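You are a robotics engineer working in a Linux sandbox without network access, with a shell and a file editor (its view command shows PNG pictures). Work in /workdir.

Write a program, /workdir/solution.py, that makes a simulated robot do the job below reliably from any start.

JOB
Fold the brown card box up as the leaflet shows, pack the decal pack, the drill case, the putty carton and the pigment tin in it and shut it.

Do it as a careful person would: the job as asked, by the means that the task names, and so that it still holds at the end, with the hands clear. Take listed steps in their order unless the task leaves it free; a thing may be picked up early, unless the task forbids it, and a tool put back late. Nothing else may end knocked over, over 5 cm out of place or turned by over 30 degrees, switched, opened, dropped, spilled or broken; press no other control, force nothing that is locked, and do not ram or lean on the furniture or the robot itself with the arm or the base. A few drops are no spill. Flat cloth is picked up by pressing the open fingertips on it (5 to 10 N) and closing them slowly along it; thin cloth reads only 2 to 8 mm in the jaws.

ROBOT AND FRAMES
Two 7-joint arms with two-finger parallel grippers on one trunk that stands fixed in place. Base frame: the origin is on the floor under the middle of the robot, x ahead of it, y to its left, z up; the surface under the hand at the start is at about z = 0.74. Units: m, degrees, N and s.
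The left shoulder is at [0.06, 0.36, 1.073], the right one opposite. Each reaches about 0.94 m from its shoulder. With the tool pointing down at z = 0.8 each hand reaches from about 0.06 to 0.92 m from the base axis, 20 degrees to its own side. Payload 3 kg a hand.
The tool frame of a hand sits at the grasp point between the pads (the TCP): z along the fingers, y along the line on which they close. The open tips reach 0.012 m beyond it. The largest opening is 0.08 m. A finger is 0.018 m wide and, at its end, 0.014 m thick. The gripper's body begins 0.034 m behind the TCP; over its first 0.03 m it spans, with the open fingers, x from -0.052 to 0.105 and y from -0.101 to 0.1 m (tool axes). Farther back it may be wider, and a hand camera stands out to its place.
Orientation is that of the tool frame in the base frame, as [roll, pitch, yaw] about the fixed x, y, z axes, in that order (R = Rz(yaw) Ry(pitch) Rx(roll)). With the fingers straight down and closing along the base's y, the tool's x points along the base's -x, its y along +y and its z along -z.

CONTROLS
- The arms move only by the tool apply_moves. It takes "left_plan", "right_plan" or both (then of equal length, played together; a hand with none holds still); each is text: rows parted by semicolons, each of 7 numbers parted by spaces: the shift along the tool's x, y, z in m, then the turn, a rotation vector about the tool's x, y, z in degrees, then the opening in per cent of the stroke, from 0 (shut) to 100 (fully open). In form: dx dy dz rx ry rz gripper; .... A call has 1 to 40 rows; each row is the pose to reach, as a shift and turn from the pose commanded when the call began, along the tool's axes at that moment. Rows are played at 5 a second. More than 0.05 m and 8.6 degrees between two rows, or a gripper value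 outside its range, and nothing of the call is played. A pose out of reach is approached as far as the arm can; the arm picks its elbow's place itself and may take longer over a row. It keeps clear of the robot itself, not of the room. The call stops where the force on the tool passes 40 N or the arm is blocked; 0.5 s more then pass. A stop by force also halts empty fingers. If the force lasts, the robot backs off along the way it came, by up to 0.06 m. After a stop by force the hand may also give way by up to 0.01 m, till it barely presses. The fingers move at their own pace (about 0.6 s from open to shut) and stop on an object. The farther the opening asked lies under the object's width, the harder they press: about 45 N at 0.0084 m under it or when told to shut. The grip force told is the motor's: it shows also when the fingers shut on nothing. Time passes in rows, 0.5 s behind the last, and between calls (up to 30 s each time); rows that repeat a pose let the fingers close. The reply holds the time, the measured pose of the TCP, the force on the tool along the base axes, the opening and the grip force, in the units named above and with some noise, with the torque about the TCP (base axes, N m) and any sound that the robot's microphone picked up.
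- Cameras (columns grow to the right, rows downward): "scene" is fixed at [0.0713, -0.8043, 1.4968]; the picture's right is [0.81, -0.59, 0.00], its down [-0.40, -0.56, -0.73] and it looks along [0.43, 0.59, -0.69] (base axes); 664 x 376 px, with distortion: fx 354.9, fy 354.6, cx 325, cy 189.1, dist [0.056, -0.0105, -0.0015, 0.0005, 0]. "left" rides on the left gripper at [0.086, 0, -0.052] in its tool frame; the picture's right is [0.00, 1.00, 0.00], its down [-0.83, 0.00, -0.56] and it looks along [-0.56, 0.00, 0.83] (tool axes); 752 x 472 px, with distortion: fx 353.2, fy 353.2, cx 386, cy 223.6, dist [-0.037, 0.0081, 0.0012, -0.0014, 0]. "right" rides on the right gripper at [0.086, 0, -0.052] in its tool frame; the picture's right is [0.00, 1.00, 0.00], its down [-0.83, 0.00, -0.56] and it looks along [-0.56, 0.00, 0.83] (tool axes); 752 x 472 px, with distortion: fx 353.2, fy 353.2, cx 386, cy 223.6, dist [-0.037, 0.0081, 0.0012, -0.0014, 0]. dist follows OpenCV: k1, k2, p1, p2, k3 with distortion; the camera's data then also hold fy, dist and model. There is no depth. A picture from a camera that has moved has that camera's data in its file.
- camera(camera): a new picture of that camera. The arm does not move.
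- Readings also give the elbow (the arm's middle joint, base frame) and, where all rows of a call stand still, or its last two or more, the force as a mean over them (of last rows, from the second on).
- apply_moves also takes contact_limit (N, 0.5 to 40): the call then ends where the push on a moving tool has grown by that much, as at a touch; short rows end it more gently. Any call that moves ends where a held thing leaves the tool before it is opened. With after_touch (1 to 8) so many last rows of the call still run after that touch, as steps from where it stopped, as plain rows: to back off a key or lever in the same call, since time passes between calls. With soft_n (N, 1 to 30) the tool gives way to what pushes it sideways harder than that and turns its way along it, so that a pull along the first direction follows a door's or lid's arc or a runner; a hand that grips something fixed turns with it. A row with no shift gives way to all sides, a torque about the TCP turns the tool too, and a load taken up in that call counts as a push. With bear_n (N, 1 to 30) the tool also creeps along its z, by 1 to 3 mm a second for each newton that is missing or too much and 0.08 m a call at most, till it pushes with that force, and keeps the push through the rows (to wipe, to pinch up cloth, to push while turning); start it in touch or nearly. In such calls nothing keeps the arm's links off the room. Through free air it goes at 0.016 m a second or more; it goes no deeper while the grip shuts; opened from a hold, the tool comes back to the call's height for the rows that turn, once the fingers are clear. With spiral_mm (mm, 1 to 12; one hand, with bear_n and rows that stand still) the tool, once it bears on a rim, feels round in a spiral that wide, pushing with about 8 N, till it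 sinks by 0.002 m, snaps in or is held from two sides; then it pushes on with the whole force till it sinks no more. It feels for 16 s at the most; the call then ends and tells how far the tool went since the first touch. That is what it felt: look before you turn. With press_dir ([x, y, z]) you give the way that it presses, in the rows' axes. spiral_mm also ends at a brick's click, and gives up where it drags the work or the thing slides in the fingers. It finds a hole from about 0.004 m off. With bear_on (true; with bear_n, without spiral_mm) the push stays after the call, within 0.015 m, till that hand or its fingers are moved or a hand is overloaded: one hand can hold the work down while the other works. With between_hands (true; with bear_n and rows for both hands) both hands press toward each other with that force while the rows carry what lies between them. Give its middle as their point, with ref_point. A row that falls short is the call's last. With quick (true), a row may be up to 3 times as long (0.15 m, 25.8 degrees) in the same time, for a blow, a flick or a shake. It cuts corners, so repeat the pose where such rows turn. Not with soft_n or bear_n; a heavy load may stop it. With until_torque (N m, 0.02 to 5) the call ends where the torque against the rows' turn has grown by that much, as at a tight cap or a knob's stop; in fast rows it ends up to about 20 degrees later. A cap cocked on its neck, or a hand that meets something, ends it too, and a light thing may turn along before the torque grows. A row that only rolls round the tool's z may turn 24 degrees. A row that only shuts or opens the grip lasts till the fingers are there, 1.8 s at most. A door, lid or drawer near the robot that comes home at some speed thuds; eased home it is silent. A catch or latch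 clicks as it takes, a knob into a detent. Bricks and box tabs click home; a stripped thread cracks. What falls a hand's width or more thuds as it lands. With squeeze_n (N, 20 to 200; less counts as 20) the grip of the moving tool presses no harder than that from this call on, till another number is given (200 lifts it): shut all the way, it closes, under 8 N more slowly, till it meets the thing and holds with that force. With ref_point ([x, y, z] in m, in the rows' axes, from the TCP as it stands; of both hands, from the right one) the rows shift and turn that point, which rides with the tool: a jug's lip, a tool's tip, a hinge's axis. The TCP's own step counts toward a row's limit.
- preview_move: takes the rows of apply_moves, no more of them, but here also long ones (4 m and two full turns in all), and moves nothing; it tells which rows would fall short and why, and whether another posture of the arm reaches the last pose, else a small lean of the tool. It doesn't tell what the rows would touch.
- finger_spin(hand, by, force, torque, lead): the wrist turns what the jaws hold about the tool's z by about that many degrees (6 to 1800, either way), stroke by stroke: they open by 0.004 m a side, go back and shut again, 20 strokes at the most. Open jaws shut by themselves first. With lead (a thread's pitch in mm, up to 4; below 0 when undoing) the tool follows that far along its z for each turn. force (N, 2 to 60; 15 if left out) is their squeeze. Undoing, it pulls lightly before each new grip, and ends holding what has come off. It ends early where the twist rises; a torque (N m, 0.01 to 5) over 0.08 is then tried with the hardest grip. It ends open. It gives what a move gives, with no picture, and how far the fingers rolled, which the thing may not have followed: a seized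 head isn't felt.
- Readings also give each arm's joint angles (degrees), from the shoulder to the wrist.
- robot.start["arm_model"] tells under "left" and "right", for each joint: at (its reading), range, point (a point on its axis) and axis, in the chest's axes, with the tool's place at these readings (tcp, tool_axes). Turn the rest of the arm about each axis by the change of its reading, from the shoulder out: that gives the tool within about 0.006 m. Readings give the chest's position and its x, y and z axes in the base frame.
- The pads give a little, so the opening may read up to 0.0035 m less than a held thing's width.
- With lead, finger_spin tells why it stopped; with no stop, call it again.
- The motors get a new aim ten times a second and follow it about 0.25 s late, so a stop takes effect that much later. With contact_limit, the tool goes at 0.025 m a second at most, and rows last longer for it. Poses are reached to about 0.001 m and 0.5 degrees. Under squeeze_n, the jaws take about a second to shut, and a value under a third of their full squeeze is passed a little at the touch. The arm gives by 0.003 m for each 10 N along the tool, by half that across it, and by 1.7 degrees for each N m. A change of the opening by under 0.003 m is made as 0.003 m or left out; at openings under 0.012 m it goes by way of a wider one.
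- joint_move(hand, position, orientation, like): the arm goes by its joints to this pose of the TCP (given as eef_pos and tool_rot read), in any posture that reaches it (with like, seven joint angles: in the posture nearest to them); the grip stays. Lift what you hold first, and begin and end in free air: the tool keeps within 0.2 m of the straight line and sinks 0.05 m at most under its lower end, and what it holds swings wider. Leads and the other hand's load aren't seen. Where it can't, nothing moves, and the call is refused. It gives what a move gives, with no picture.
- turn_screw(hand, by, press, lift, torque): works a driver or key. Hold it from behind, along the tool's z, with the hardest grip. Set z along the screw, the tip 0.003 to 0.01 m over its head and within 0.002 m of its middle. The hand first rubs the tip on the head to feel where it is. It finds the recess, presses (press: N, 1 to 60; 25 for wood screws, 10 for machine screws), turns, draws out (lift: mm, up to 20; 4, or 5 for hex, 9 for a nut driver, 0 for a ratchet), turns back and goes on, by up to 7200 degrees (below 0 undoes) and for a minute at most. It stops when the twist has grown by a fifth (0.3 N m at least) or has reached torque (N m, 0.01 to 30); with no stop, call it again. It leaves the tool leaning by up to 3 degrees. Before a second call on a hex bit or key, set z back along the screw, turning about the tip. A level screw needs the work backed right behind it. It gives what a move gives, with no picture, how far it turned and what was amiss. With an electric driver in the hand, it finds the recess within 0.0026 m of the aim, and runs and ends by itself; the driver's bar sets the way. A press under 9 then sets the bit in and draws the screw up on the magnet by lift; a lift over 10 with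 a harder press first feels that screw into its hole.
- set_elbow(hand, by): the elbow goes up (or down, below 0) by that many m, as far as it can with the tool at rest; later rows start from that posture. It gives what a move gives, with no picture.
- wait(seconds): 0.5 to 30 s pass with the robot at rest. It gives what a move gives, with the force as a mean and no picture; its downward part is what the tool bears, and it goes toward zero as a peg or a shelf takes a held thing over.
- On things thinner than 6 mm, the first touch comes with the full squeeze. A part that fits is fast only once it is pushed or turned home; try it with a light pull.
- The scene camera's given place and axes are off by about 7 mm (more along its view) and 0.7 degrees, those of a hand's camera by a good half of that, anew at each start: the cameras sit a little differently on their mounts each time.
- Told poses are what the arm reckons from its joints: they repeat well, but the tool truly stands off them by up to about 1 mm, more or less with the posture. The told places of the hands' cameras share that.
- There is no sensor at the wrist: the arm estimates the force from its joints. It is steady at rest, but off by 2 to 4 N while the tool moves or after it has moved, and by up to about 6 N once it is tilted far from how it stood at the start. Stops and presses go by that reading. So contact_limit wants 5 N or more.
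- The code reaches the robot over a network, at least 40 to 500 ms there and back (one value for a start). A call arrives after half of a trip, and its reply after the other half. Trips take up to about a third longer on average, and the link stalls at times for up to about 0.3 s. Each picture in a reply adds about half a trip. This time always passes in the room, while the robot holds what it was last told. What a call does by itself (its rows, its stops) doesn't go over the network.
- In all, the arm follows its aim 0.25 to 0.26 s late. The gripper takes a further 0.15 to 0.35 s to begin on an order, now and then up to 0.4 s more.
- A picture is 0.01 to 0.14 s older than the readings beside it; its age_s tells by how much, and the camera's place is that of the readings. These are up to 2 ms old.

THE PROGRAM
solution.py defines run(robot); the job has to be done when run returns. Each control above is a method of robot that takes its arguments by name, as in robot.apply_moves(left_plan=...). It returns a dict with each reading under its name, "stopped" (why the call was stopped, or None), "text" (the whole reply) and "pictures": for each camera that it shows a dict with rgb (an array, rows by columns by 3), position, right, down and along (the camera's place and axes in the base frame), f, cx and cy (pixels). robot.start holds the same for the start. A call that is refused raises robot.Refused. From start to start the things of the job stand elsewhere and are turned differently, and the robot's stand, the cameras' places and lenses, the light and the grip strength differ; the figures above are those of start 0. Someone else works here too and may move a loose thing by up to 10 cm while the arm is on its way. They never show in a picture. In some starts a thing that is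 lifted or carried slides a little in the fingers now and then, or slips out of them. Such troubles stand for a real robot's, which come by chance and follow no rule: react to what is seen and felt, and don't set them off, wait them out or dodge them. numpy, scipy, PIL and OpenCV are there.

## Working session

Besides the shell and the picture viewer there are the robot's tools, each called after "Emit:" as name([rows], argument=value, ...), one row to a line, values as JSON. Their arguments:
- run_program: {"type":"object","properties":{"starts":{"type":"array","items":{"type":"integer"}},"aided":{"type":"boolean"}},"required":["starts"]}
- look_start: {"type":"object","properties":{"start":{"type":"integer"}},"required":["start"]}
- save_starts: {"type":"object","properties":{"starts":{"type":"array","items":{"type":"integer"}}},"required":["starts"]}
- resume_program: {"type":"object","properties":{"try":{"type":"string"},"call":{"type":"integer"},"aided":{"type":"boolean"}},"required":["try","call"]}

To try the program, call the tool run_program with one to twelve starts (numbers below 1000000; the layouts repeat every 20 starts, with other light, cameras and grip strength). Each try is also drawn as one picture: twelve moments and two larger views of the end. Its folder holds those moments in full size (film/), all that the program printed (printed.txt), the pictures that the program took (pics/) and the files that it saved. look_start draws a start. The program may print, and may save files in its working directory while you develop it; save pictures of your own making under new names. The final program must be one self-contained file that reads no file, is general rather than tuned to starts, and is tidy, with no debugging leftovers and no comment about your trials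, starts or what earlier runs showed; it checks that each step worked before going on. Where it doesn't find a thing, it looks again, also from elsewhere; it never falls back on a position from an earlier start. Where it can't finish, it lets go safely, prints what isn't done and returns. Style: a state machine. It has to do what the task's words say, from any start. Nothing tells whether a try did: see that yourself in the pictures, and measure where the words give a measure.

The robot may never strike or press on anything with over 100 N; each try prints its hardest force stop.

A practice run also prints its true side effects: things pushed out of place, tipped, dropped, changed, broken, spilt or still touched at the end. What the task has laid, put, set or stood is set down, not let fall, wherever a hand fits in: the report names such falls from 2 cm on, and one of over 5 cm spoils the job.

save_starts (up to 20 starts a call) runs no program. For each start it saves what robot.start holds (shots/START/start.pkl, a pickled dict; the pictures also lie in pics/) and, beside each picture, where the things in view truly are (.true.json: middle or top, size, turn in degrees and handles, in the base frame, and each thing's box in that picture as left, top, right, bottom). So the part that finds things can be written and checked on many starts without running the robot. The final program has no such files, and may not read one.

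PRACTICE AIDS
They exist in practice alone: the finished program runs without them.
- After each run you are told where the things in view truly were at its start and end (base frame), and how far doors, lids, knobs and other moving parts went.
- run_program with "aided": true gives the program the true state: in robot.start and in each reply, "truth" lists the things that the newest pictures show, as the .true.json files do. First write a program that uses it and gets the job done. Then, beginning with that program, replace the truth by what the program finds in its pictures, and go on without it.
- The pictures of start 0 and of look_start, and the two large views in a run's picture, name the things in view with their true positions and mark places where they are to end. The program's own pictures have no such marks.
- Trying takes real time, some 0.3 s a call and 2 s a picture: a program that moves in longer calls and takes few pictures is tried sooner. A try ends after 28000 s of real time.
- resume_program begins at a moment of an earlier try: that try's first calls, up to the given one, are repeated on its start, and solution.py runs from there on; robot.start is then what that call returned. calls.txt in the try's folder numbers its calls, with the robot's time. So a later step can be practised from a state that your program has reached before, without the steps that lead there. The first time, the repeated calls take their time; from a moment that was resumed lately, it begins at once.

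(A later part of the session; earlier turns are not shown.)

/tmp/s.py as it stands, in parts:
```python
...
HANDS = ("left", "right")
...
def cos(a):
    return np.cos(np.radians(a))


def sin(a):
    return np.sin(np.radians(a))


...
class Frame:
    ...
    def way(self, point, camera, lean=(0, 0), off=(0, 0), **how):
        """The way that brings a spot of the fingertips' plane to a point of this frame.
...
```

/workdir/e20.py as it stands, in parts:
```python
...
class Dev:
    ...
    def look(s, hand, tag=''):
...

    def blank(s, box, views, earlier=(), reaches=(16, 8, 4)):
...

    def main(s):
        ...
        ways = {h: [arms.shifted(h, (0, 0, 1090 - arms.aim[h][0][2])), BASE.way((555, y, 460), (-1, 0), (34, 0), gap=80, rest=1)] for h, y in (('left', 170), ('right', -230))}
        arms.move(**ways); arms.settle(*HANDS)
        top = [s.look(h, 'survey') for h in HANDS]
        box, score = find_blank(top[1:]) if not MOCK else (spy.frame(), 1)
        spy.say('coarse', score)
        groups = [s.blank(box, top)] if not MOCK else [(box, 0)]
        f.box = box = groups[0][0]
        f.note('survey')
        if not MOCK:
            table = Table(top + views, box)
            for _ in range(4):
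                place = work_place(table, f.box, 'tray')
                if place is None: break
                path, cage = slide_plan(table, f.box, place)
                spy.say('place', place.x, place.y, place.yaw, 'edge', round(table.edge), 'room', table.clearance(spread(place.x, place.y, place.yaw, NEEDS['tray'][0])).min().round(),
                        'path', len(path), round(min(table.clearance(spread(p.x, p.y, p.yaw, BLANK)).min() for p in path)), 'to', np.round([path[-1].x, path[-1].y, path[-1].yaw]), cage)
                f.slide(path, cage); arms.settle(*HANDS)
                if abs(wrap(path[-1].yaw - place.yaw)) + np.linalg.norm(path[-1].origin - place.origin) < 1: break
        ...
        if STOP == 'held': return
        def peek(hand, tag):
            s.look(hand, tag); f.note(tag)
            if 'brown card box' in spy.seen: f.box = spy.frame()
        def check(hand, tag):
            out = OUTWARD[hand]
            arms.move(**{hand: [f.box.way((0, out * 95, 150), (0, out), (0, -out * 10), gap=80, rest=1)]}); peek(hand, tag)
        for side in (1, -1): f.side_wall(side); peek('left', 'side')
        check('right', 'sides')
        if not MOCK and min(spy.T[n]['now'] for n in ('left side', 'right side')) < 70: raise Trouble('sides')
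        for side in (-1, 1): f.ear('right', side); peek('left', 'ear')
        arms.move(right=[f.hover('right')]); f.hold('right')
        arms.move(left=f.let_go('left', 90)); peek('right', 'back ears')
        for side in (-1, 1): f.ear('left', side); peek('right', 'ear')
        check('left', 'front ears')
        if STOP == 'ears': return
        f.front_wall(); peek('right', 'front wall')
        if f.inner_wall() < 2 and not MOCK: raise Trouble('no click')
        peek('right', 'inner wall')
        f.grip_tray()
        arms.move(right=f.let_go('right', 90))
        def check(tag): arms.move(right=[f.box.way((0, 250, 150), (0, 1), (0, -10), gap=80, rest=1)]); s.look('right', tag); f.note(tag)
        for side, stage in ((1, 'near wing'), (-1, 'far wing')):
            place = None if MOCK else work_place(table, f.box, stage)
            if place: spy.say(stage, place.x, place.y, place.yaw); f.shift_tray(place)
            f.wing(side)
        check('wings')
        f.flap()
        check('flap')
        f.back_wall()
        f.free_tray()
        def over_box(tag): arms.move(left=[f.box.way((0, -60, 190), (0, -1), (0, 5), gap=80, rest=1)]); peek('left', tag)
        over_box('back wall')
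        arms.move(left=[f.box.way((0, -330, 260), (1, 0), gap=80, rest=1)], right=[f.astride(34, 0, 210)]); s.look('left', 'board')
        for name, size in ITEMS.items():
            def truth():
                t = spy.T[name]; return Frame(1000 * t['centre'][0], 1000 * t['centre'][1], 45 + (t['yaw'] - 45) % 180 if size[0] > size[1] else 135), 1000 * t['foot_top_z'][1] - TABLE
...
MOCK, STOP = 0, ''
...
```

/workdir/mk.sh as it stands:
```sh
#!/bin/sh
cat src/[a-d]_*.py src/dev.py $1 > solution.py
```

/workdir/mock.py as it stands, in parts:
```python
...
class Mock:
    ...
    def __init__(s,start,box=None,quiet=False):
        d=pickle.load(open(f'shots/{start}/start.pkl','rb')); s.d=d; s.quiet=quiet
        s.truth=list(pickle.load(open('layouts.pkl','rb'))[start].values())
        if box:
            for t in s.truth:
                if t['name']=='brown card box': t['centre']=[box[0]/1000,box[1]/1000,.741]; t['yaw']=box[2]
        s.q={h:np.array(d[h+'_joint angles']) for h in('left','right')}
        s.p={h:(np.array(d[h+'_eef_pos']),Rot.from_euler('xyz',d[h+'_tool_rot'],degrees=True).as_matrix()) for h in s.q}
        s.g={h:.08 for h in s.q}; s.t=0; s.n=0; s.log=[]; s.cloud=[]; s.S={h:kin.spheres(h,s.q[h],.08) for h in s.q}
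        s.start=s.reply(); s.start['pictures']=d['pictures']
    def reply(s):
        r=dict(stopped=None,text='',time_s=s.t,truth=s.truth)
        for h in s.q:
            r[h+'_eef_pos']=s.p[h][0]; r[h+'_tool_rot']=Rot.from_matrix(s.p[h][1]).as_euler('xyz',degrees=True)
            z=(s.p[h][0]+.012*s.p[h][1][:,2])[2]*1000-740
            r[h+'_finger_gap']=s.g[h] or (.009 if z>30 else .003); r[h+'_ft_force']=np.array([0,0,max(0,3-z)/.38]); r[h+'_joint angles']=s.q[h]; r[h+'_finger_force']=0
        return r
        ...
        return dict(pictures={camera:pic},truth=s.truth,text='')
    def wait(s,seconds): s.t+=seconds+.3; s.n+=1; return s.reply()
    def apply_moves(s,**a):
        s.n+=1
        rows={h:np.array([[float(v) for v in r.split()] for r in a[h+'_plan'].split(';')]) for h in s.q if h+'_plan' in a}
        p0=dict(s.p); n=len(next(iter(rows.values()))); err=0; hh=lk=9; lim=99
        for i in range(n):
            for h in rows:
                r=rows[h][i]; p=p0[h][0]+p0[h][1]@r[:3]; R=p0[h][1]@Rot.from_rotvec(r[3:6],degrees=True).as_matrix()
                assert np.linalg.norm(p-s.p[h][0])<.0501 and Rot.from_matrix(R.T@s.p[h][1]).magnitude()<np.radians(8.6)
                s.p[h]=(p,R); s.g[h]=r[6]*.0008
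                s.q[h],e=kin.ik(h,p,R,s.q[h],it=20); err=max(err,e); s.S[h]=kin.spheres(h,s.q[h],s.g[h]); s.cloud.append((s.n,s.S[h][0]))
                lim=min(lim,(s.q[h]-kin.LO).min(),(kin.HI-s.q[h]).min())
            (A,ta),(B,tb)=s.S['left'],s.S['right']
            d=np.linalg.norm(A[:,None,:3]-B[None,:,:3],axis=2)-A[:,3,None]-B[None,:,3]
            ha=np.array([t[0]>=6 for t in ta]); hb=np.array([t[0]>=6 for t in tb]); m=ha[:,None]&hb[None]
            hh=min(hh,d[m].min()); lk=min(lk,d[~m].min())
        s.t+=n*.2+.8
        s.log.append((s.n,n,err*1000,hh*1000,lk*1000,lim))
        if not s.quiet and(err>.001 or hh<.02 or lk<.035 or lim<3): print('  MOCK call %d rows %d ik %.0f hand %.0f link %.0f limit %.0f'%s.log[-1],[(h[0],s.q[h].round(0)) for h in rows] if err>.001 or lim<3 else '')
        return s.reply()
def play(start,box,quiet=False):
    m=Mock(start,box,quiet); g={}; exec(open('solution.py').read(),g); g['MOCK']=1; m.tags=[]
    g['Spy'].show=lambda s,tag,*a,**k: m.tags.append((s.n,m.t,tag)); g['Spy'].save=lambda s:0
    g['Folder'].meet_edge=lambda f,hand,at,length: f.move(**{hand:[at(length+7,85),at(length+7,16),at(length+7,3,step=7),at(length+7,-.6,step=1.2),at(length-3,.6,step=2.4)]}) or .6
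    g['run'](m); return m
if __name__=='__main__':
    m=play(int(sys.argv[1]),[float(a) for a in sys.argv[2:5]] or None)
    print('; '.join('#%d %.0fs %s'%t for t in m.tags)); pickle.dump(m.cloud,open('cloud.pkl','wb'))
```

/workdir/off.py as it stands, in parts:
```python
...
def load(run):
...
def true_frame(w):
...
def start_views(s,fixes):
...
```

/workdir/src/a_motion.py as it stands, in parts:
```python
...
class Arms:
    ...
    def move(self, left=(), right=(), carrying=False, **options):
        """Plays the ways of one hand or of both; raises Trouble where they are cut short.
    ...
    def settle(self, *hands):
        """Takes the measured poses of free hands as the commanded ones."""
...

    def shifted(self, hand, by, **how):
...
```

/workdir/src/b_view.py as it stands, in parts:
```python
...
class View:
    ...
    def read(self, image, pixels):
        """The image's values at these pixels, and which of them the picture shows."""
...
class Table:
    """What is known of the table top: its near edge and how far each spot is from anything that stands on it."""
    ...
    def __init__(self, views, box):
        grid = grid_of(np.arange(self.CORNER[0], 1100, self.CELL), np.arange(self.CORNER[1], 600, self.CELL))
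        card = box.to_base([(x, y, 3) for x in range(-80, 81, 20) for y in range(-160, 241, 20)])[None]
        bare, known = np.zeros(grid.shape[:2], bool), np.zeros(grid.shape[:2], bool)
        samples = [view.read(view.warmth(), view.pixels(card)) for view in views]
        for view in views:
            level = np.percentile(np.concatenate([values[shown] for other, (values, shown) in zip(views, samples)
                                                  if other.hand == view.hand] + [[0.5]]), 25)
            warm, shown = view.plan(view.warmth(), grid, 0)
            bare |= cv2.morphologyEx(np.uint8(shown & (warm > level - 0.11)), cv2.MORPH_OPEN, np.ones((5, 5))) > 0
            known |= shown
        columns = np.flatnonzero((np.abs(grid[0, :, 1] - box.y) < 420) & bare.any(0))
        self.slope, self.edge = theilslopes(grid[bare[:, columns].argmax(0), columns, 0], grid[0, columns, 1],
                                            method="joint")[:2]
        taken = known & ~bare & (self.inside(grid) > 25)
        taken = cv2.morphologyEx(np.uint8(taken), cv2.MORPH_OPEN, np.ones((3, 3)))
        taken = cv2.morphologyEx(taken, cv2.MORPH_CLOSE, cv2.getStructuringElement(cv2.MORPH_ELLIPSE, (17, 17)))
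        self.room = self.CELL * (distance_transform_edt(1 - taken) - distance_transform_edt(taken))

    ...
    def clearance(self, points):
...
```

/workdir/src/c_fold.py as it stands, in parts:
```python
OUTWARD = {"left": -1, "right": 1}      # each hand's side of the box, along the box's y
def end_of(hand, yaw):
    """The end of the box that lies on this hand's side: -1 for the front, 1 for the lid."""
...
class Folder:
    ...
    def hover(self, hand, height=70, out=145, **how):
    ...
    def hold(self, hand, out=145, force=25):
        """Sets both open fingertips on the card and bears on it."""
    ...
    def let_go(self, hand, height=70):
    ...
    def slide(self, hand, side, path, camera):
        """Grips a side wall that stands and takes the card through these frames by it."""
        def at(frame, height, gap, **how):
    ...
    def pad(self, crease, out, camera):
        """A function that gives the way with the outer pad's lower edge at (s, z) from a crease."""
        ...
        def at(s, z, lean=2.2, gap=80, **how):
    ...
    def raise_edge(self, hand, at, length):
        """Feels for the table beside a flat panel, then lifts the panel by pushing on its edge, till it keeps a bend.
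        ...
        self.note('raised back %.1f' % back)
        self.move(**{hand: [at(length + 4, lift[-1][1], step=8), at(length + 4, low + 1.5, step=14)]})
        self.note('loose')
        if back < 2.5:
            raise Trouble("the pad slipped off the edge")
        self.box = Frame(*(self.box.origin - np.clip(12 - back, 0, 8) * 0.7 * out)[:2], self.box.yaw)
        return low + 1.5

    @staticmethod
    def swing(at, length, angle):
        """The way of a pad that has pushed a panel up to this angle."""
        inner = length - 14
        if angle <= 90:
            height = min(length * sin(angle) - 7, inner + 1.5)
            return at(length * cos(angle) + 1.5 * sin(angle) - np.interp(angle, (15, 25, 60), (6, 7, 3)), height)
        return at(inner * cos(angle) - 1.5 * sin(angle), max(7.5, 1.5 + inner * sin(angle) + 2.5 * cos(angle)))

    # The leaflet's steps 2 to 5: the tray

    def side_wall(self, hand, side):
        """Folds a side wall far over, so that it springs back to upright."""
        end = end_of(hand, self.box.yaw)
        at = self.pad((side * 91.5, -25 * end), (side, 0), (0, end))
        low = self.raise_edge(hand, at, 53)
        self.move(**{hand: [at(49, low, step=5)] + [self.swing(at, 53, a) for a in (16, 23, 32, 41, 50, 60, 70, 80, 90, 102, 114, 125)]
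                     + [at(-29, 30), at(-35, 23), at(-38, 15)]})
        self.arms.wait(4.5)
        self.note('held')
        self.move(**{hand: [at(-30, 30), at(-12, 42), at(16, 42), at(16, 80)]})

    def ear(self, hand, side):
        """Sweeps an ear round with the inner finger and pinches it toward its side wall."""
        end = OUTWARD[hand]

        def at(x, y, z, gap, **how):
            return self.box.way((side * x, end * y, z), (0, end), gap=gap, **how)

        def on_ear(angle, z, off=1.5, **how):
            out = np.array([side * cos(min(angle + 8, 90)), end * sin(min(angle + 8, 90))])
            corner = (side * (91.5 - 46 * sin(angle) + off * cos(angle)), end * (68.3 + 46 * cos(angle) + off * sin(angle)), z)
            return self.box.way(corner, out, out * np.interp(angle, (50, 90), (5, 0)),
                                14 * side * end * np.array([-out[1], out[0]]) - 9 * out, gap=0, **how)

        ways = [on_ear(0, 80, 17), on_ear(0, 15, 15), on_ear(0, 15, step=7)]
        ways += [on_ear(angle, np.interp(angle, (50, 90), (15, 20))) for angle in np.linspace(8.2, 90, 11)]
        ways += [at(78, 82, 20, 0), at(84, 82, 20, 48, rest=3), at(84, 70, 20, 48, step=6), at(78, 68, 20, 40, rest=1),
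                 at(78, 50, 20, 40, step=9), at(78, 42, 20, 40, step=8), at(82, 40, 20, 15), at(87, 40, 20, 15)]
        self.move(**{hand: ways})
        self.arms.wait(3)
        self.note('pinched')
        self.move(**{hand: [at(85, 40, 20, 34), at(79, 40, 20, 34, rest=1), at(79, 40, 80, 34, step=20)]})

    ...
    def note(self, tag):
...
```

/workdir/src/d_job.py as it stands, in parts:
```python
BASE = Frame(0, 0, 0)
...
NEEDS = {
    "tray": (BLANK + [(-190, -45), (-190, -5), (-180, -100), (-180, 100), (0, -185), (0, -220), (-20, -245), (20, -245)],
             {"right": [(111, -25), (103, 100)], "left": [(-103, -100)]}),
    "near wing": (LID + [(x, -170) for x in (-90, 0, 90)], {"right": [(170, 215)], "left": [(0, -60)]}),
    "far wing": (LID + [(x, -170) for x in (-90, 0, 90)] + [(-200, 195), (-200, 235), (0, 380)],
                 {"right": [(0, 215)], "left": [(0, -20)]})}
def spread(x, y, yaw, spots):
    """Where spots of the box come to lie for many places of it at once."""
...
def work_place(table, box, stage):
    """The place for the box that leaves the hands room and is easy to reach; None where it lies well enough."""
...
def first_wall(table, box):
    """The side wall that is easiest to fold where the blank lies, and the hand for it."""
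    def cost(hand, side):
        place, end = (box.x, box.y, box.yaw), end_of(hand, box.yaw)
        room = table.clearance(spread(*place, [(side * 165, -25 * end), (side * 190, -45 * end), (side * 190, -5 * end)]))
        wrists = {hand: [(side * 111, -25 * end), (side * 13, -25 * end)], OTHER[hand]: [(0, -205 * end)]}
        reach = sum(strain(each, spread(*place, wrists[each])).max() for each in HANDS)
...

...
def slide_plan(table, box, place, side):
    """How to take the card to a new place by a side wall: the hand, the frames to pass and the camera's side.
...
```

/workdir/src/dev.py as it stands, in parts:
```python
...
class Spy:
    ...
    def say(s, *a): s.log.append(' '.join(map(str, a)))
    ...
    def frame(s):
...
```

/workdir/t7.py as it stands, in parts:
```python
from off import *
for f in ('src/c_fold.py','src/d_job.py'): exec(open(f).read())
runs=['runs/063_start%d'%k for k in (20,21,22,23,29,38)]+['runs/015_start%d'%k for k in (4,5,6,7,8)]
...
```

```bash
cd /workdir && python - <<'E'
s=open('src/b_view.py').read()
old="        taken = cv2.morphologyEx(taken, cv2.MORPH_CLOSE, cv2.getStructuringElement(cv2.MORPH_ELLIPSE, (17, 17)))\n"
new='''        for outline in cv2.findContours(taken, cv2.RETR_EXTERNAL, cv2.CHAIN_APPROX_SIMPLE)[0]:
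            hull = cv2.convexHull(outline)
            cv2.fillPoly(taken, [hull if cv2.contourArea(hull) < 1.4 * cv2.contourArea(outline) else outline], 1)
        taken = cv2.morphologyEx(taken, cv2.MORPH_CLOSE, cv2.getStructuringElement(cv2.MORPH_ELLIPSE, (21, 21)))
'''
assert old in s
open('src/b_view.py','w').write(s.replace(old,new))
s=open('e20.py').read()
i=s.index("        if not MOCK:\n            table = Table"); j=s.index("        check('right', 'sides')")
s=s[:i]+'''        def peek(hand, tag):
            s.look(hand, tag); f.note(tag)
            if 'brown card box' in spy.seen: f.box = spy.frame()
        def check(hand, tag):
            out = OUTWARD[hand]
            arms.move(**{hand: [f.box.way((0, out * 95, 150), (0, out), (0, -out * 10), gap=80, rest=1)]}); peek(hand, tag)
        def close_look(tag):
            B = f.box; ends = {end_of(h, B.yaw): h for h in HANDS}
            arms.move(**{ends[1]: [B.way((0, 130, 190), (0, 1), (0, -8), gap=80, rest=1)], ends[-1]: [B.way((0, -165, 170), (0, -1), (0, -5), gap=80, rest=1)]})
            arms.settle(*HANDS)
            return [s.look(h, tag) for h in HANDS]
        table = Table(top + views, box) if not MOCK else MOCK
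        hand, side = first_wall(table, box); holder = OTHER[hand]
        close = close_look('close')
        if not MOCK: f.box = s.blank(f.box, close, groups)[0]
        f.note('close %s %d' % (hand, side))
        arms.move(**{holder: [f.hover(holder)]})
        f.hold(holder)
        close.append(s.look(hand, 'held'))
        if not MOCK: f.box = s.blank(f.box, close, groups, (8, 4))[0]
        f.note('held')
        f.side_wall(hand, side); peek(holder, 'side')
        place = work_place(table, f.box, 'tray')
        if place or hand == 'left' or cos(f.box.yaw) > 0:
            arms.move(**{holder: f.let_go(holder, 170)})
            if place:
                hand, path, camera = slide_plan(table, f.box, place, side)
                spy.say('place', place.x, place.y, place.yaw, hand, len(path), camera, 'room', table.clearance(spread(place.x, place.y, place.yaw, NEEDS['tray'][0])).min().round())
                arms.move(**{OTHER[hand]: [BASE.way((480, -330 * OUTWARD[OTHER[hand]] - 100, 230), (0, -OUTWARD[OTHER[hand]]), gap=80)], hand: [arms.shifted(hand, (0, 0, 20))]})
                f.slide(hand, side, path, camera)
                if MOCK: spy.T['brown card box'].update(centre=[place.x / 1000, place.y / 1000, .741], yaw=place.yaw)
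            close_look('moved'); f.note('moved'); f.box = spy.frame()
            arms.move(left=[f.hover('left')]); f.hold('left'); peek('right', 'held')
        f.side_wall('right', -side); peek('left', 'side')
'''+s[j:]
s=s.replace("arms.move(right=[f.hover('right')]); f.hold('right')","arms.move(right=[f.hover('right', out=160)]); f.hold('right', 160)")
s=s.replace("place = None if MOCK else work_place(table, f.box, stage)","place = work_place(table, f.box, stage)")
open('e20.py','w').write(s)
s=open('mock.py').read()
s=s.replace("g['MOCK']=1;","g['MOCK']=table;").replace("def play(start,box,quiet=False):","""def play(start,box,quiet=False):
    import off,glob
    vs=off.load(sorted(glob.glob('runs/063_start%d'%(start+20))+glob.glob('runs/015_start%d'%start))[-1])
    top=[v for v in vs if v.tag and 'survey' in v.tag] or vs[:2]
    table=off.Table(top+off.start_views(start,vs[0].fixes),off.true_frame([v for v in top if v.hand=='right'][0]))""")
i=s.index("    g['Folder'].meet_edge"); j=s.index("    g['run'](m)")
s=s[:i]+"    g['Folder'].raise_edge=lambda f,hand,at,length: f.move(**{hand:[at(length+7,85),at(length+7,16),at(length+7,3,step=7),at(length-6,.6,step=2.4),at(length-20,27)]}) or 2\n"+s[j:]
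s=s.replace("(.009 if z>30 else .003)","(.009 if z>33 else .003)")
s=s.replace("    print('; '.join('#%d %.0fs %s'%t for t in m.tags));","    print('; '.join('#%d %s'%t[::2] for t in m.tags if len(sys.argv)>2 or t[0]<42),m.t);")
s=s.replace("[float(a) for a in sys.argv[2:5]] or None","[float(a) for a in sys.argv[2:5]] if len(sys.argv)>4 else None")
open('mock.py','w').write(s)
E
./mk.sh e20.py; python t7.py | head -6; for k in 3 18 0; do python mock.py $k | cut -c1-260; done
```

```text
063_start20 [ 416. -226.  166.] edge 235 right 1 [ 430. -290.  182.] right 10 1 8
063_start21 [ 464. -259. -153.] edge 276 right 1 [ 490. -290. -178.] right 7 1 32
063_start22 [ 481. -178.  160.] edge 312 right 1 [ 520. -170.  182.] right 8 1 25
063_start23 [ 437. -297.   -8.] edge 225 right -1 [ 485. -180. -181.] right 35 -1.0 14
063_start29 [ 402.  -30. -156.] edge 211 right 1 [ 450. -100. -181.] right 9 1 21
063_start38 [ 689. -217.  145.] edge 495 left 1 [ 615. -210.  194.] right 10 1 55
  MOCK call 11 rows 17 ik 0 hand 55 link 19 limit 0 [('r', array([ -66.,  -46.,  111.,  161.,   93.,   41., -122.]))]
  MOCK call 12 rows 21 ik 0 hand 25 link -19 limit 13 
  MOCK call 14 rows 4 ik 0 hand 31 link -7 limit 11 
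  MOCK call 16 rows 6 ik 0 hand 53 link -15 limit 51 
  MOCK call 17 rows 9 ik 0 hand 90 link 20 limit 10 
  MOCK call 21 rows 23 ik 0 hand 76 link 3 limit 29 
  MOCK call 28 rows 17 ik 0 hand 55 link 17 limit 12 
  MOCK call 29 rows 21 ik 0 hand 25 link -7 limit 24 
  MOCK call 31 rows 4 ik 0 hand 31 link 3 limit 24 
  MOCK call 35 rows 40 ik 0 hand 111 link 19 limit 9 
  MOCK call 37 rows 6 ik 0 hand 110 link 20 limit 34 
  MOCK call 48 rows 39 ik 0 hand 124 link 23 limit 46 
  MOCK call 50 rows 6 ik 0 hand 123 link 21 limit 50 
  MOCK call 52 rows 39 ik 0 hand 124 link -31 limit 38 
  MOCK call 54 rows 6 ik 0 hand 123 link -64 limit 56 
  MOCK call 56 rows 4 ik 0 hand 149 link -49 limit 58 
  MOCK call 58 rows 22 ik 0 hand 140 link 0 limit 47 
  MOCK call 59 rows 27 ik 0 hand 110 link 9 limit 52 
  MOCK call 60 rows 6 ik 0 hand 63 link -73 limit 52 
  MOCK call 61 rows 16 ik 0 hand 43 link -74 limit 52 
  MOCK call 63 rows 8 ik 0 hand 49 link -47 limit 58 
  MOCK call 65 rows 23 ik 0 hand 72 link -18 limit 49 
  MOCK call 66 rows 7 ik 0 hand 75 link -14 limit 58 
  MOCK call 67 rows 9 ik 0 hand 81 link -11 limit 59 
  MOCK call 68 rows 3 ik 0 hand 81 link -10 limit 58 
  MOCK call 69 rows 2 ik 0 hand 81 link -9 limit 58 
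  MOCK call 70 rows 2 ik 0 hand 81 link -9 limit 58 
  MOCK call 71 rows 2 ik 0 hand 81 link -9 limit 58 
  MOCK call 72 rows 10 ik 0 hand 81 link -10 limit 58 
  MOCK call 74 rows 6 ik 0 hand 86 link -12 limit 62 
  MOCK call 75 rows 4 ik 0 hand 81 link -9 limit 28 
  MOCK call 78 rows 6 ik 0 hand 146 link 13 limit 19 
  MOCK call 79 rows 21 ik 0 hand 129 link -4 limit 26 
  MOCK call 81 rows 7 ik 0 hand 132 link 8 limit 25 
  MOCK call 82 rows 12 ik 0 hand 131 link 25 limit 26 
  MOCK call 83 rows 6 ik 0 hand 146 link -16 limit 28 
  MOCK call 84 rows 21 ik 0 hand 129 link -14 limit 29 
  MOCK call 86 rows 7 ik 0 hand 132 link -8 limit 32 
  MOCK call 87 rows 4 ik 0 hand 139 link 24 limit 33 
  MOCK call 90 rows 6 ik 0 hand 113 link 5 limit 30 
  MOCK call 91 rows 12 ik 0 hand 67 link -24 limit 31 
  MOCK call 92 rows 8 ik 0 hand 83 link -7 limit 35 
  MOCK call 116 rows 21 ik 0 hand 206 link 4 limit 7 
  MOCK call 117 rows 6 ik 0 hand 206 link -7 limit 56 
  MOCK call 119 rows 11 ik 0 hand 251 link 23 limit 16 
  MOCK call 122 rows 23 ik 0 hand 204 link -11 limit 16 
  MOCK call 123 rows 6 ik 0 hand 204 link -24 limit 51 
  MOCK call 125 rows 12 ik 0 hand 233 link -21 limit 22 
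  MOCK call 128 rows 18 ik 0 hand 149 link 28 limit 22 
  MOCK call 129 rows 6 ik 0 hand 149 link 3 limit 44 
  MOCK call 131 rows 12 ik 0 hand 162 link 3 limit 58 
  MOCK call 144 rows 7 ik 0 hand 48 link -16 limit 41 
#3 survey; #6 close right -1; #10 held; #13 held; #15 side; #18 handle; #19 slid; #23 moved; #27 held; #30 held; #32 side; #34 sides; #36 pinched; #38 ear; #40 pinched 347.6
  MOCK call 4 rows 17 ik 48 hand 182 link 159 limit 31 [('l', array([ 28.,  65.,   5.,  39.,  -0.,  77., -95.])), ('r', array([  3.,  13.,   2., 120.,  -8.,  52., -44.]))]
  MOCK call 11 rows 17 ik 25 hand 55 link 23 limit 22 [('l', array([ 44.,  63.,   1.,  63.,  -2.,  52., -79.]))]
  MOCK call 12 rows 21 ik 38 hand 49 link 22 limit 8 [('l', array([ 44.,  90.,  -0.,  14.,   0.,  74., -81.]))]
  MOCK call 14 rows 4 ik 29 hand 50 link 27 limit 0 [('l', array([ 45.,  90.,   0.,   6.,  -1.,  83., -80.]))]
  MOCK call 16 rows 6 ik 0 hand 47 link 28 limit 41 
  MOCK call 17 rows 11 ik 272 hand 66 link 68 limit 0 [('l', array([ 13.,  75., 101.,   6., -97., 136., -70.])), ('r', array([-12.,   8.,  13., 132.,  19.,  32., -69.]))]
  MOCK call 21 rows 8 ik 255 hand 109 link 77 limit 0 [('l', array([ 34.,  84.,  94.,   6., -90., 107., -36.])), ('r', array([ -2.,  15.,   6., 120., -14.,  45., -90.]))]
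  MOCK call 24 rows 3 ik 125 hand 115 link 101 limit 0 [('l', array([ 32.,  95., 100.,   6., -90.,  88., -40.]))]
  MOCK call 25 rows 10 ik 118 hand 140 link 143 limit 0 [('l', array([ 33.,  99.,  42.,   6., -32.,  76., -43.]))]
  MOCK call 26 rows 2 ik 111 hand 168 link 156 limit 0 [('l', array([ 34.,  99.,  36.,   6., -26.,  76., -43.]))]
  MOCK call 28 rows 17 ik 0 hand -36 link -35 limit 45 
  MOCK call 29 rows 21 ik 0 hand -39 link -32 limit 47 
  MOCK call 31 rows 4 ik 0 hand -37 link -27 limit 56 
  MOCK call 33 rows 5 ik 0 hand 3 link 4 limit 57 
  MOCK call 35 rows 40 ik 0 hand 19 link 17 limit 38 
  MOCK call 37 rows 6 ik 0 hand 18 link 19 limit 52 
  MOCK call 46 rows 4 ik 121 hand 148 link 113 limit 0 [('l', array([ 32.,  93., 100.,   6., -90.,  90., -40.]))]
  MOCK call 48 rows 39 ik 107 hand 129 link 97 limit 0 [('l', array([ 38.,  84.,  -0.,  24.,   0.,  72., -39.]))]
  MOCK call 50 rows 6 ik 19 hand 129 link 84 limit 15 [('l', array([ 38.,  79.,  -0.,  24.,  -0.,  76., -38.]))]
  MOCK call 52 rows 39 ik 122 hand 52 link -27 limit 0 [('l', array([ 52.,  97., -89.,   6.,  90.,  88., -30.]))]
  MOCK call 54 rows 6 ik 53 hand 77 link -8 limit 0 [('l', array([ 52.,  92., -90.,   6.,  90.,  94., -31.]))]
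  MOCK call 56 rows 4 ik 47 hand 112 link 16 limit 0 [('l', array([ 46.,  86., -96.,   6.,  90., 106., -37.]))]
  MOCK call 58 rows 22 ik 98 hand 90 link 44 limit 0 [('l', array([ 43.,  97., -88.,   6.,  90.,  90.,  50.]))]
  MOCK call 59 rows 27 ik 84 hand 70 link 40 limit 0 [('l', array([ 43.,  98., -90.,   6.,  90.,  91.,  50.]))]
  MOCK call 60 rows 6 ik 64 hand 89 link 8 limit 0 [('l', array([ 64.,  84., -60.,  35.,  40., 102.,  47.]))]
  MOCK call 61 rows 16 ik 37 hand 43 link -2 limit 19 [('l', array([48., 68., -9., 51.,  9., 62., 54.]))]
  MOCK call 63 rows 8 ik 0 hand 49 link -2 limit 33 
  MOCK call 65 rows 23 ik 0 hand 72 link 33 limit 38 
  MOCK call 72 rows 10 ik 0 hand 81 link 34 limit 38 
  MOCK call 74 rows 6 ik 0 hand 86 link 34 limit 42 
  MOCK call 110 rows 20 ik 17 hand 212 link 277 limit 12 [('l', array([42., 87., -0., 21.,  0., 72., 55.]))]
  MOCK call 111 rows 6 ik 17 hand 212 link 277 limit 12 [('l', array([42., 78., -0., 21.,  0., 81., 55.]))]
  MOCK call 113 rows 10 ik 189 hand 244 link 312 limit 0 [('l', array([ 19.,  87., -91.,   6.,  90., 115.,  13.]))]
  MOCK call 115 rows 6 ik 190 hand 550 link 581 limit 0 [('l', array([ 19.,  98., -90.,   6.,  90., 103.,  13.]))]
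  MOCK call 116 rows 22 ik 190 hand 189 link 251 limit 0 [('l', array([ 50.,  98., -87.,   6.,  88.,  83.,  58.]))]
  MOCK call 117 rows 6 ik 20 hand 189 link 245 limit 0 [('l', array([ 50.,  89., -89.,   6.,  89.,  93.,  58.]))]
  MOCK call 119 rows 12 ik 143 hand 214 link 269 limit 0 [('l', array([ 13.,  87., -91.,   6.,  90., 109., -38.]))]
  MOCK call 121 rows 6 ik 144 hand 647 link 608 limit 0 [('l', array([ 13.,  98., -90.,   6.,  90.,  98., -38.]))]
  MOCK call 122 rows 24 ik 144 hand 216 link 233 limit 0 [('l', array([ 49.,  79.,  -2.,  35.,   2.,  66., -29.]))]
  MOCK call 123 rows 6 ik 17 hand 214 link 228 limit 20 [('l', array([ 48.,  70.,  -0.,  35.,   0.,  75., -28.]))]
  MOCK call 128 rows 19 ik 55 hand 189 link 257 limit 22 [('l', array([45., 77., -0., 38.,  0., 65., 58.]))]
  MOCK call 129 rows 6 ik 55 hand 189 link 257 limit 22 [('l', array([45., 69., -0., 38.,  0., 73., 58.]))]
  MOCK call 131 rows 12 ik 42 hand 197 link 254 limit 0 [('l', array([ 39.,  83.,  86.,   6., -88., 103., -31.]))]
  MOCK call 133 rows 16 ik 133 hand 201 link 260 limit 0 [('l', array([ 34.,  99.,  37.,   6.,  -6.,  59., -54.])), ('r', array([-29.,  51.,  14.,  83.,  28.,  75., -46.]))]
  MOCK call 135 rows 9 ik 166 hand 38 link 111 limit 0 [('l', array([ 28.,  92., 119.,   6., -90.,  81., -50.]))]
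  MOCK call 137 rows 13 ik 150 hand 14 link 98 limit 0 [('l', array([ 33.,  99., 116.,   6., -88.,  65., -48.]))]
  MOCK call 138 rows 5 ik 116 hand 8 link 85 limit 0 [('l', array([ 33.,  99.,  69.,   6., -40.,  61., -51.])), ('r', array([-16.,  38.,  20., 110.,  31.,  46., -37.]))]
  MOCK call 139 rows 8 ik 158 hand 10 link 87 limit 0 [('l', array([ 29.,  97., 119.,   6., -90.,  75., -52.]))]
  MOCK call 140 rows 5 ik 0 hand 16 link 71 limit 59 
  MOCK call 142 rows 8 ik 0 hand 3 link 73 limit 58 
  MOCK call 144 rows 7 ik 140 hand 36 link 16 limit 0 [('l', array([ 39.,  83.,  87.,   6., -89., 103., -31.]))]
#3 survey; #6 close left 1; #10 held; #13 held; #15 side; #18 handle; #19 slid; #23 moved; #27 held; #30 held; #32 side; #34 sides; #36 pinched; #38 ear; #40 pinched 341.60000000000014
  MOCK call 11 rows 16 ik 0 hand 55 link 95 limit 1 [('r', array([ 14.,  13.,   8., 163., -49.,   4.,  -6.]))]
  MOCK call 18 rows 7 ik 0 hand 364 link 350 limit 2 [('r', array([  4.,  12.,  14., 166., -48.,   4., -11.]))]
  MOCK call 20 rows 4 ik 0 hand 448 link 448 limit 2 [('r', array([-114.,   33.,  108.,  171.,  -60.,   37.,  -43.]))]
  MOCK call 39 rows 39 ik 16 hand 111 link 40 limit 0 [('r', array([ -77.,  -45.,  112.,  166.,   97.,   42., -151.]))]
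  MOCK call 46 rows 4 ik 0 hand 216 link 3 limit 42 
  MOCK call 48 rows 39 ik 0 hand 124 link -25 limit 40 
  MOCK call 50 rows 6 ik 0 hand 123 link -34 limit 40 
  MOCK call 52 rows 39 ik 0 hand 124 link -82 limit 51 
  MOCK call 54 rows 6 ik 0 hand 123 link -81 limit 52 
  MOCK call 56 rows 4 ik 0 hand 149 link -86 limit 61 
  MOCK call 58 rows 22 ik 0 hand 140 link -74 limit 57 
  MOCK call 59 rows 27 ik 0 hand 110 link -51 limit 55 
  MOCK call 60 rows 6 ik 0 hand 63 link -100 limit 35 
  MOCK call 61 rows 16 ik 0 hand 43 link -100 limit 35 
  MOCK call 63 rows 8 ik 0 hand 49 link -88 limit 48 
  MOCK call 65 rows 23 ik 0 hand 72 link -77 limit 49 
  MOCK call 66 rows 7 ik 0 hand 75 link -74 limit 49 
  MOCK call 67 rows 9 ik 0 hand 81 link -72 limit 50 
  MOCK call 68 rows 3 ik 0 hand 81 link -71 limit 49 
  MOCK call 69 rows 2 ik 0 hand 81 link -71 limit 49 
  MOCK call 70 rows 2 ik 0 hand 81 link -70 limit 49 
  MOCK call 71 rows 2 ik 0 hand 81 link -70 limit 49 
  MOCK call 72 rows 10 ik 0 hand 81 link -72 limit 49 
  MOCK call 74 rows 6 ik 0 hand 86 link -70 limit 53 
  MOCK call 75 rows 4 ik 0 hand 81 link -70 limit 24 
  MOCK call 76 rows 2 ik 0 hand 66 link -38 limit 49 
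  MOCK call 77 rows 12 ik 0 hand 92 link -55 limit 6 
  MOCK call 78 rows 6 ik 0 hand 146 link -71 limit 15 
  MOCK call 79 rows 21 ik 0 hand 129 link -72 limit 23 
  MOCK call 81 rows 7 ik 0 hand 132 link -71 limit 21 
  MOCK call 82 rows 12 ik 0 hand 131 link -30 limit 27 
  MOCK call 83 rows 6 ik 0 hand 146 link -63 limit 29 
  MOCK call 84 rows 21 ik 0 hand 129 link -67 limit 24 
  MOCK call 86 rows 7 ik 0 hand 132 link -64 limit 29 
  MOCK call 87 rows 4 ik 0 hand 139 link -52 limit 27 
  MOCK call 89 rows 20 ik 0 hand 155 link -6 limit 23 
  MOCK call 90 rows 6 ik 0 hand 113 link -45 limit 27 
  MOCK call 91 rows 12 ik 0 hand 67 link -72 limit 30 
  MOCK call 92 rows 8 ik 0 hand 83 link -71 limit 31 
  MOCK call 93 rows 12 ik 0 hand 114 link -47 limit 26 
  MOCK call 95 rows 8 ik 0 hand 183 link -1 limit 2 [('r', array([-162.,  -75.,  105.,  110.,   78.,  116., -184.]))]
  MOCK call 96 rows 7 ik 0 hand 277 link 11 limit 48 
  MOCK call 98 rows 7 ik 0 hand 181 link -13 limit 49 
  MOCK call 99 rows 15 ik 0 hand 43 link -23 limit 19 
  MOCK call 101 rows 13 ik 0 hand 58 link -21 limit 2 [('r', array([-162.,  -72.,  101.,  109.,   74.,  119., -183.]))]
  MOCK call 102 rows 5 ik 0 hand 280 link -7 limit 49 
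  MOCK call 103 rows 12 ik 0 hand 285 link -26 limit 57 
  MOCK call 105 rows 12 ik 0 hand 353 link -4 limit 2 [('l', array([ 53., -11.,  -8., 140.,  -2.,  51.,  50.])), ('r', array([-160.,  -75.,   99.,  113.,   75.,  121.,  -96.]))]
  MOCK call 110 rows 22 ik 0 hand 204 link -24 limit 21 
  MOCK call 111 rows 6 ik 0 hand 204 link -25 limit 38 
  MOCK call 113 rows 9 ik 0 hand 247 link -1 limit 26 
  MOCK call 116 rows 20 ik 0 hand 206 link -60 limit 26 
  MOCK call 117 rows 6 ik 0 hand 206 link -61 limit 45 
  MOCK call 119 rows 9 ik 0 hand 256 link -17 limit 14 
  MOCK call 122 rows 21 ik 0 hand 204 link -88 limit 14 
  MOCK call 123 rows 6 ik 0 hand 204 link -92 limit 36 
  MOCK call 125 rows 13 ik 0 hand 246 link -72 limit 27 
  MOCK call 128 rows 24 ik 0 hand 149 link -46 limit 25 
  MOCK call 129 rows 6 ik 0 hand 149 link -62 limit 25 
  MOCK call 131 rows 12 ik 0 hand 162 link -59 limit 41 
  MOCK call 133 rows 16 ik 0 hand 265 link -9 limit 4 
  MOCK call 144 rows 7 ik 0 hand 48 link -42 limit 35 
#3 survey; #6 close right 1; #10 held; #13 held; #15 side; #18 handle; #19 slid; #23 moved; #27 held; #30 held; #32 side; #34 sides; #36 pinched; #38 ear; #40 pinched 340.8000000000001
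```

```bash
cd /workdir && python - <<'E'
s=open('e20.py').read()
old=s[s.index("        def close_look"):s.index("        table = Table")]
new='''        def close_look(tag, hand, side):
            B = f.box; end = end_of(hand, B.yaw)
            arms.move(**{hand: [B.way((side * 60, 70 * end, 190), (0, end), (0, -8 * end), gap=80, rest=1)], OTHER[hand]: [B.way((0, -165 * end, 170), (0, -end), (0, -5 * end), gap=80, rest=1)]})
            arms.settle(*HANDS)
            return [s.look(h, tag) for h in HANDS]
'''
s=s.replace(old,new).replace("close_look('close')","close_look('close', hand, side)").replace("close_look('moved')","close_look('moved', 'right', -side)")
open('e20.py','w').write(s)
s=open('mock.py').read()
s=s.replace("s.truth=list(pickle.load(open('layouts.pkl','rb'))[start].values())","s.truth=[t for t in pickle.load(open('layouts.pkl','rb'))[start].values() if not t['name'].startswith('brown card box ')]")
i=s.index("        if not s.quiet and"); j=s.index("        return s.reply()\ndef play")
s=s[:i]+s[j:]
i=s.index("    print('; '.join")
s=s[:i]+'''    o=[];last=0
    for n,t,tag in m.tags:
        L=np.array([l for l in m.log if last<l[0]<=n] or [(0,0,0,99,99,99)]); last=n
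        bad=('ik%.0f '%L[:,2].max())*bool(L[:,2].max()>2)+('h%.0f '%L[:,3].min())*bool(L[:,3].min()<15)+('l%.0f '%L[:,4].min())*bool(L[:,4].min()<-15)
        if bad: o.append('#%d %s: %s'%(n,tag,bad))
    print(sys.argv[1],round(m.t),'; '.join(o)[:700]); pickle.dump(m.cloud,open('cloud.pkl','wb'))
'''
open('mock.py','w').write(s)
E
./mk.sh e20.py; for k in 3 18 0 9 2; do python mock.py $k; done
```

```text
3 346 
18 341 #13 held: ik38 ; #15 side: ik29 ; #18 handle: ik272 ; #23 moved: ik255 ; #27 held: ik133 ; #30 held: h-52 l-39 ; #32 side: h-45 l-35 ; #34 sides: h-3 ; #36 pinched: h11 ; #38 ear: h11 ; #47 back ears: ik134 ; #49 pinched: ik121 ; #51 ear: ik8 ; #53 pinched: ik130 l-31 ; #55 ear: ik62 l-19 ; #57 front ears: ik56 ; #59 gripped: ik110 ; #62 rolled: ik75 ; #110 set: ik8 ; #115 grip drill case: ik8 ; #122 set: ik9 ; #127 grip putty carton: ik6 ; #128 set: ik41 ; #132 packed: ik41 ; #133 steady: ik147 ; #136 150: ik181 ; #137 bent: ik164 h4 ; #138 lowered: ik130 h-4 ; #141 shut: ik173 h-2 ; #145 shut: ik154 h-2 
0 339 #49 pinched: l-23 ; #51 ear: l-31 ; #53 pinched: l-77 ; #55 ear: l-76 ; #57 front ears: l-94 ; #59 gripped: l-73 ; #62 rolled: l-90 ; #64 front wall: l-77 ; #65 down: l-68 ; #66 shut: l-66 ; #67 more: l-64 ; #68 more: l-63 ; #69 more: l-63 ; #70 more: l-63 ; #73 inner wall: l-63 ; #74 tray: l-61 ; #79 held: l-61 ; #84 held: l-60 ; #87 wings: l-56 ; #90 held: l-72 ; #93 flap: l-58 ; #99 held: l-21 ; #103 back wall: l-22 ; #115 set: l-61 ; #120 grip pigment tin: l-61 ; #121 set: l-90 ; #126 grip putty carton: l-91 ; #127 set: l-31 ; #131 packed: l-61 ; #144 shut: l-43 
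9 342 #80 held: ik76 ; #86 held: ik132 ; #89 wings: ik89 
2 340 
```

```bash
cd /workdir && python - <<'E'
s=open('src/c_fold.py').read()
old=s[s.index('    @staticmethod\n    def swing'):s.index('    def ear(')]
new='''    @staticmethod
    def swing(at, length, angle):
        """The way of a pad that has pushed a panel up to this angle."""
        inner, lean = length - 14, np.interp(angle, (50, 125), (2.2, 14))
        if angle <= 90:
            height = min(length * sin(angle) - 7, inner + 1.5)
            return at(length * cos(angle) + 1.5 * sin(angle) - np.interp(angle, (15, 25, 60), (6, 7, 3)), height, lean)
        return at(inner * cos(angle) - 1.5 * sin(angle), 1.5 + inner * sin(angle) + 2.5 * cos(angle), lean)

    # The leaflet's steps 2 to 5: the tray

    def side_wall(self, hand, side):
        """Folds a side wall far over, so that it springs back to upright."""
        end = end_of(hand, self.box.yaw)
        at = self.pad((side * 91.5, -25 * end), (side, 0), (0, end))
        low = self.raise_edge(hand, at, 53)
        self.move(**{hand: [at(49, low, step=5)] + [self.swing(at, 53, a) for a in (16, 23, 32, 41, 50, 60, 70, 80, 90, 102, 114, 125)]
                     + [at(-29, 30, 14), at(-35, 23, 14), at(-38, 15, 14)]})
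        self.arms.wait(4.5)
        self.note('held')
        self.move(**{hand: [at(-30, 30, 14), at(-12, 42, 12), at(16, 42, 6), at(16, 80)]})

'''
s=s.replace(old,new)
open('src/c_fold.py','w').write(s)
s=open('src/d_job.py').read()
s=s.replace("(side * 13, -25 * end)]","(side * 60, -25 * end)]")
open('src/d_job.py','w').write(s)
E
./mk.sh e20.py; for k in 18 1; do python mock.py $k; done
```

```text
18 341 #49 pinched: ik7 ; #51 ear: ik9 ; #53 pinched: ik130 l-31 ; #55 ear: ik62 l-19 ; #57 front ears: ik56 ; #59 gripped: ik110 ; #62 rolled: ik75 ; #110 set: ik8 ; #115 grip drill case: ik8 ; #122 set: ik9 ; #127 grip putty carton: ik7 ; #128 set: ik41 ; #132 packed: ik41 ; #133 steady: ik147 ; #136 150: ik181 ; #137 bent: ik164 h4 ; #138 lowered: ik130 h-4 ; #141 shut: ik173 h-2 ; #145 shut: ik154 h-2 
1 340 #62 rolled: ik49 l-40 ; #64 front wall: ik70 l-44 ; #65 down: ik106 l-16 ; #66 shut: ik52 ; #67 more: ik52 ; #68 more: ik52 ; #69 more: ik51 ; #70 more: ik51 ; #73 inner wall: ik57 l-23 ; #74 tray: ik57 l-23 ; #79 held: ik78 ; #84 held: ik78 ; #90 held: ik78 ; #99 held: ik110 h2 ; #103 back wall: ik57 ; #108 grip decal pack: ik210 ; #109 set: ik210 ; #114 grip drill case: ik238 ; #115 set: ik238 ; #120 grip pigment tin: ik303 ; #121 set: ik303 ; #126 grip putty carton: ik157 ; #127 set: ik157 ; #131 packed: ik34 ; #132 steady: ik152 ; #135 150: ik184 ; #136 bent: ik168 h4 ; #137 lowered: ik136 h-2 ; #140 shut: ik177 h-0 ; #144 shut: ik158 h7 
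```

```bash
cd /workdir && python - <<'E'
s=open('src/d_job.py').read()
s=s.replace('(0, -185), (0, -220), (-20, -245), (20, -245)],','(0, -185), (0, -210), (0, -235)],').replace('"left": [(-103, -100)]}','"left": [(-125, -100), (0, 32)]}')
open('src/d_job.py','w').write(s)
E
./mk.sh e20.py; python t7.py; for k in 18 1; do python mock.py $k; done
```

```text
063_start20 [ 416. -226.  166.] edge 235 right 1 [ 430. -280.  185.] right 10 1 7
063_start21 [ 464. -259. -153.] edge 276 right 1 [ 445. -270. -172.] right 6 1 29
063_start22 [ 481. -178.  160.] edge 312 right 1 [ 515. -150.  185.] right 8 1 18
063_start23 [ 437. -297.   -8.] edge 225 right -1 [ 485. -170. -178.] right 35 -1.0 16
063_start29 [ 402.  -30. -156.] edge 211 right 1 [ 450. -100. -181.] right 9 1 21
063_start38 [ 689. -217.  145.] edge 495 left 1 [ 615. -160.  200.] right 12 1 9
015_start4 [ 448. -187.  165.] edge 285 right 1 [ 445. -160.  182.] right 5 1 19
015_start5 [ 502. -159.  161.] edge 290 right 1 [ 500. -200.  179.] right 6 1 11
015_start6 [ 510. -171. -178.] edge 288 right 1 [ 510. -220. -178.] right 4 1 25
015_start7 [ 478. -149. -168.] edge 290 right 1 [ 475. -150. -178.] right 4 1 38
015_start8 [ 523. -211. -160.] edge 290 right 1 [ 525. -180. -178.] right 6 1 41
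18 340 #49 pinched: ik10 ; #51 ear: ik6 ; #127 set: ik26 ; #131 packed: ik37 ; #132 steady: ik135 ; #135 150: ik159 ; #136 bent: ik148 ; #137 lowered: ik122 ; #140 shut: ik154 ; #144 shut: ik140 
1 341 #62 rolled: l-26 ; #79 held: l-43 
```

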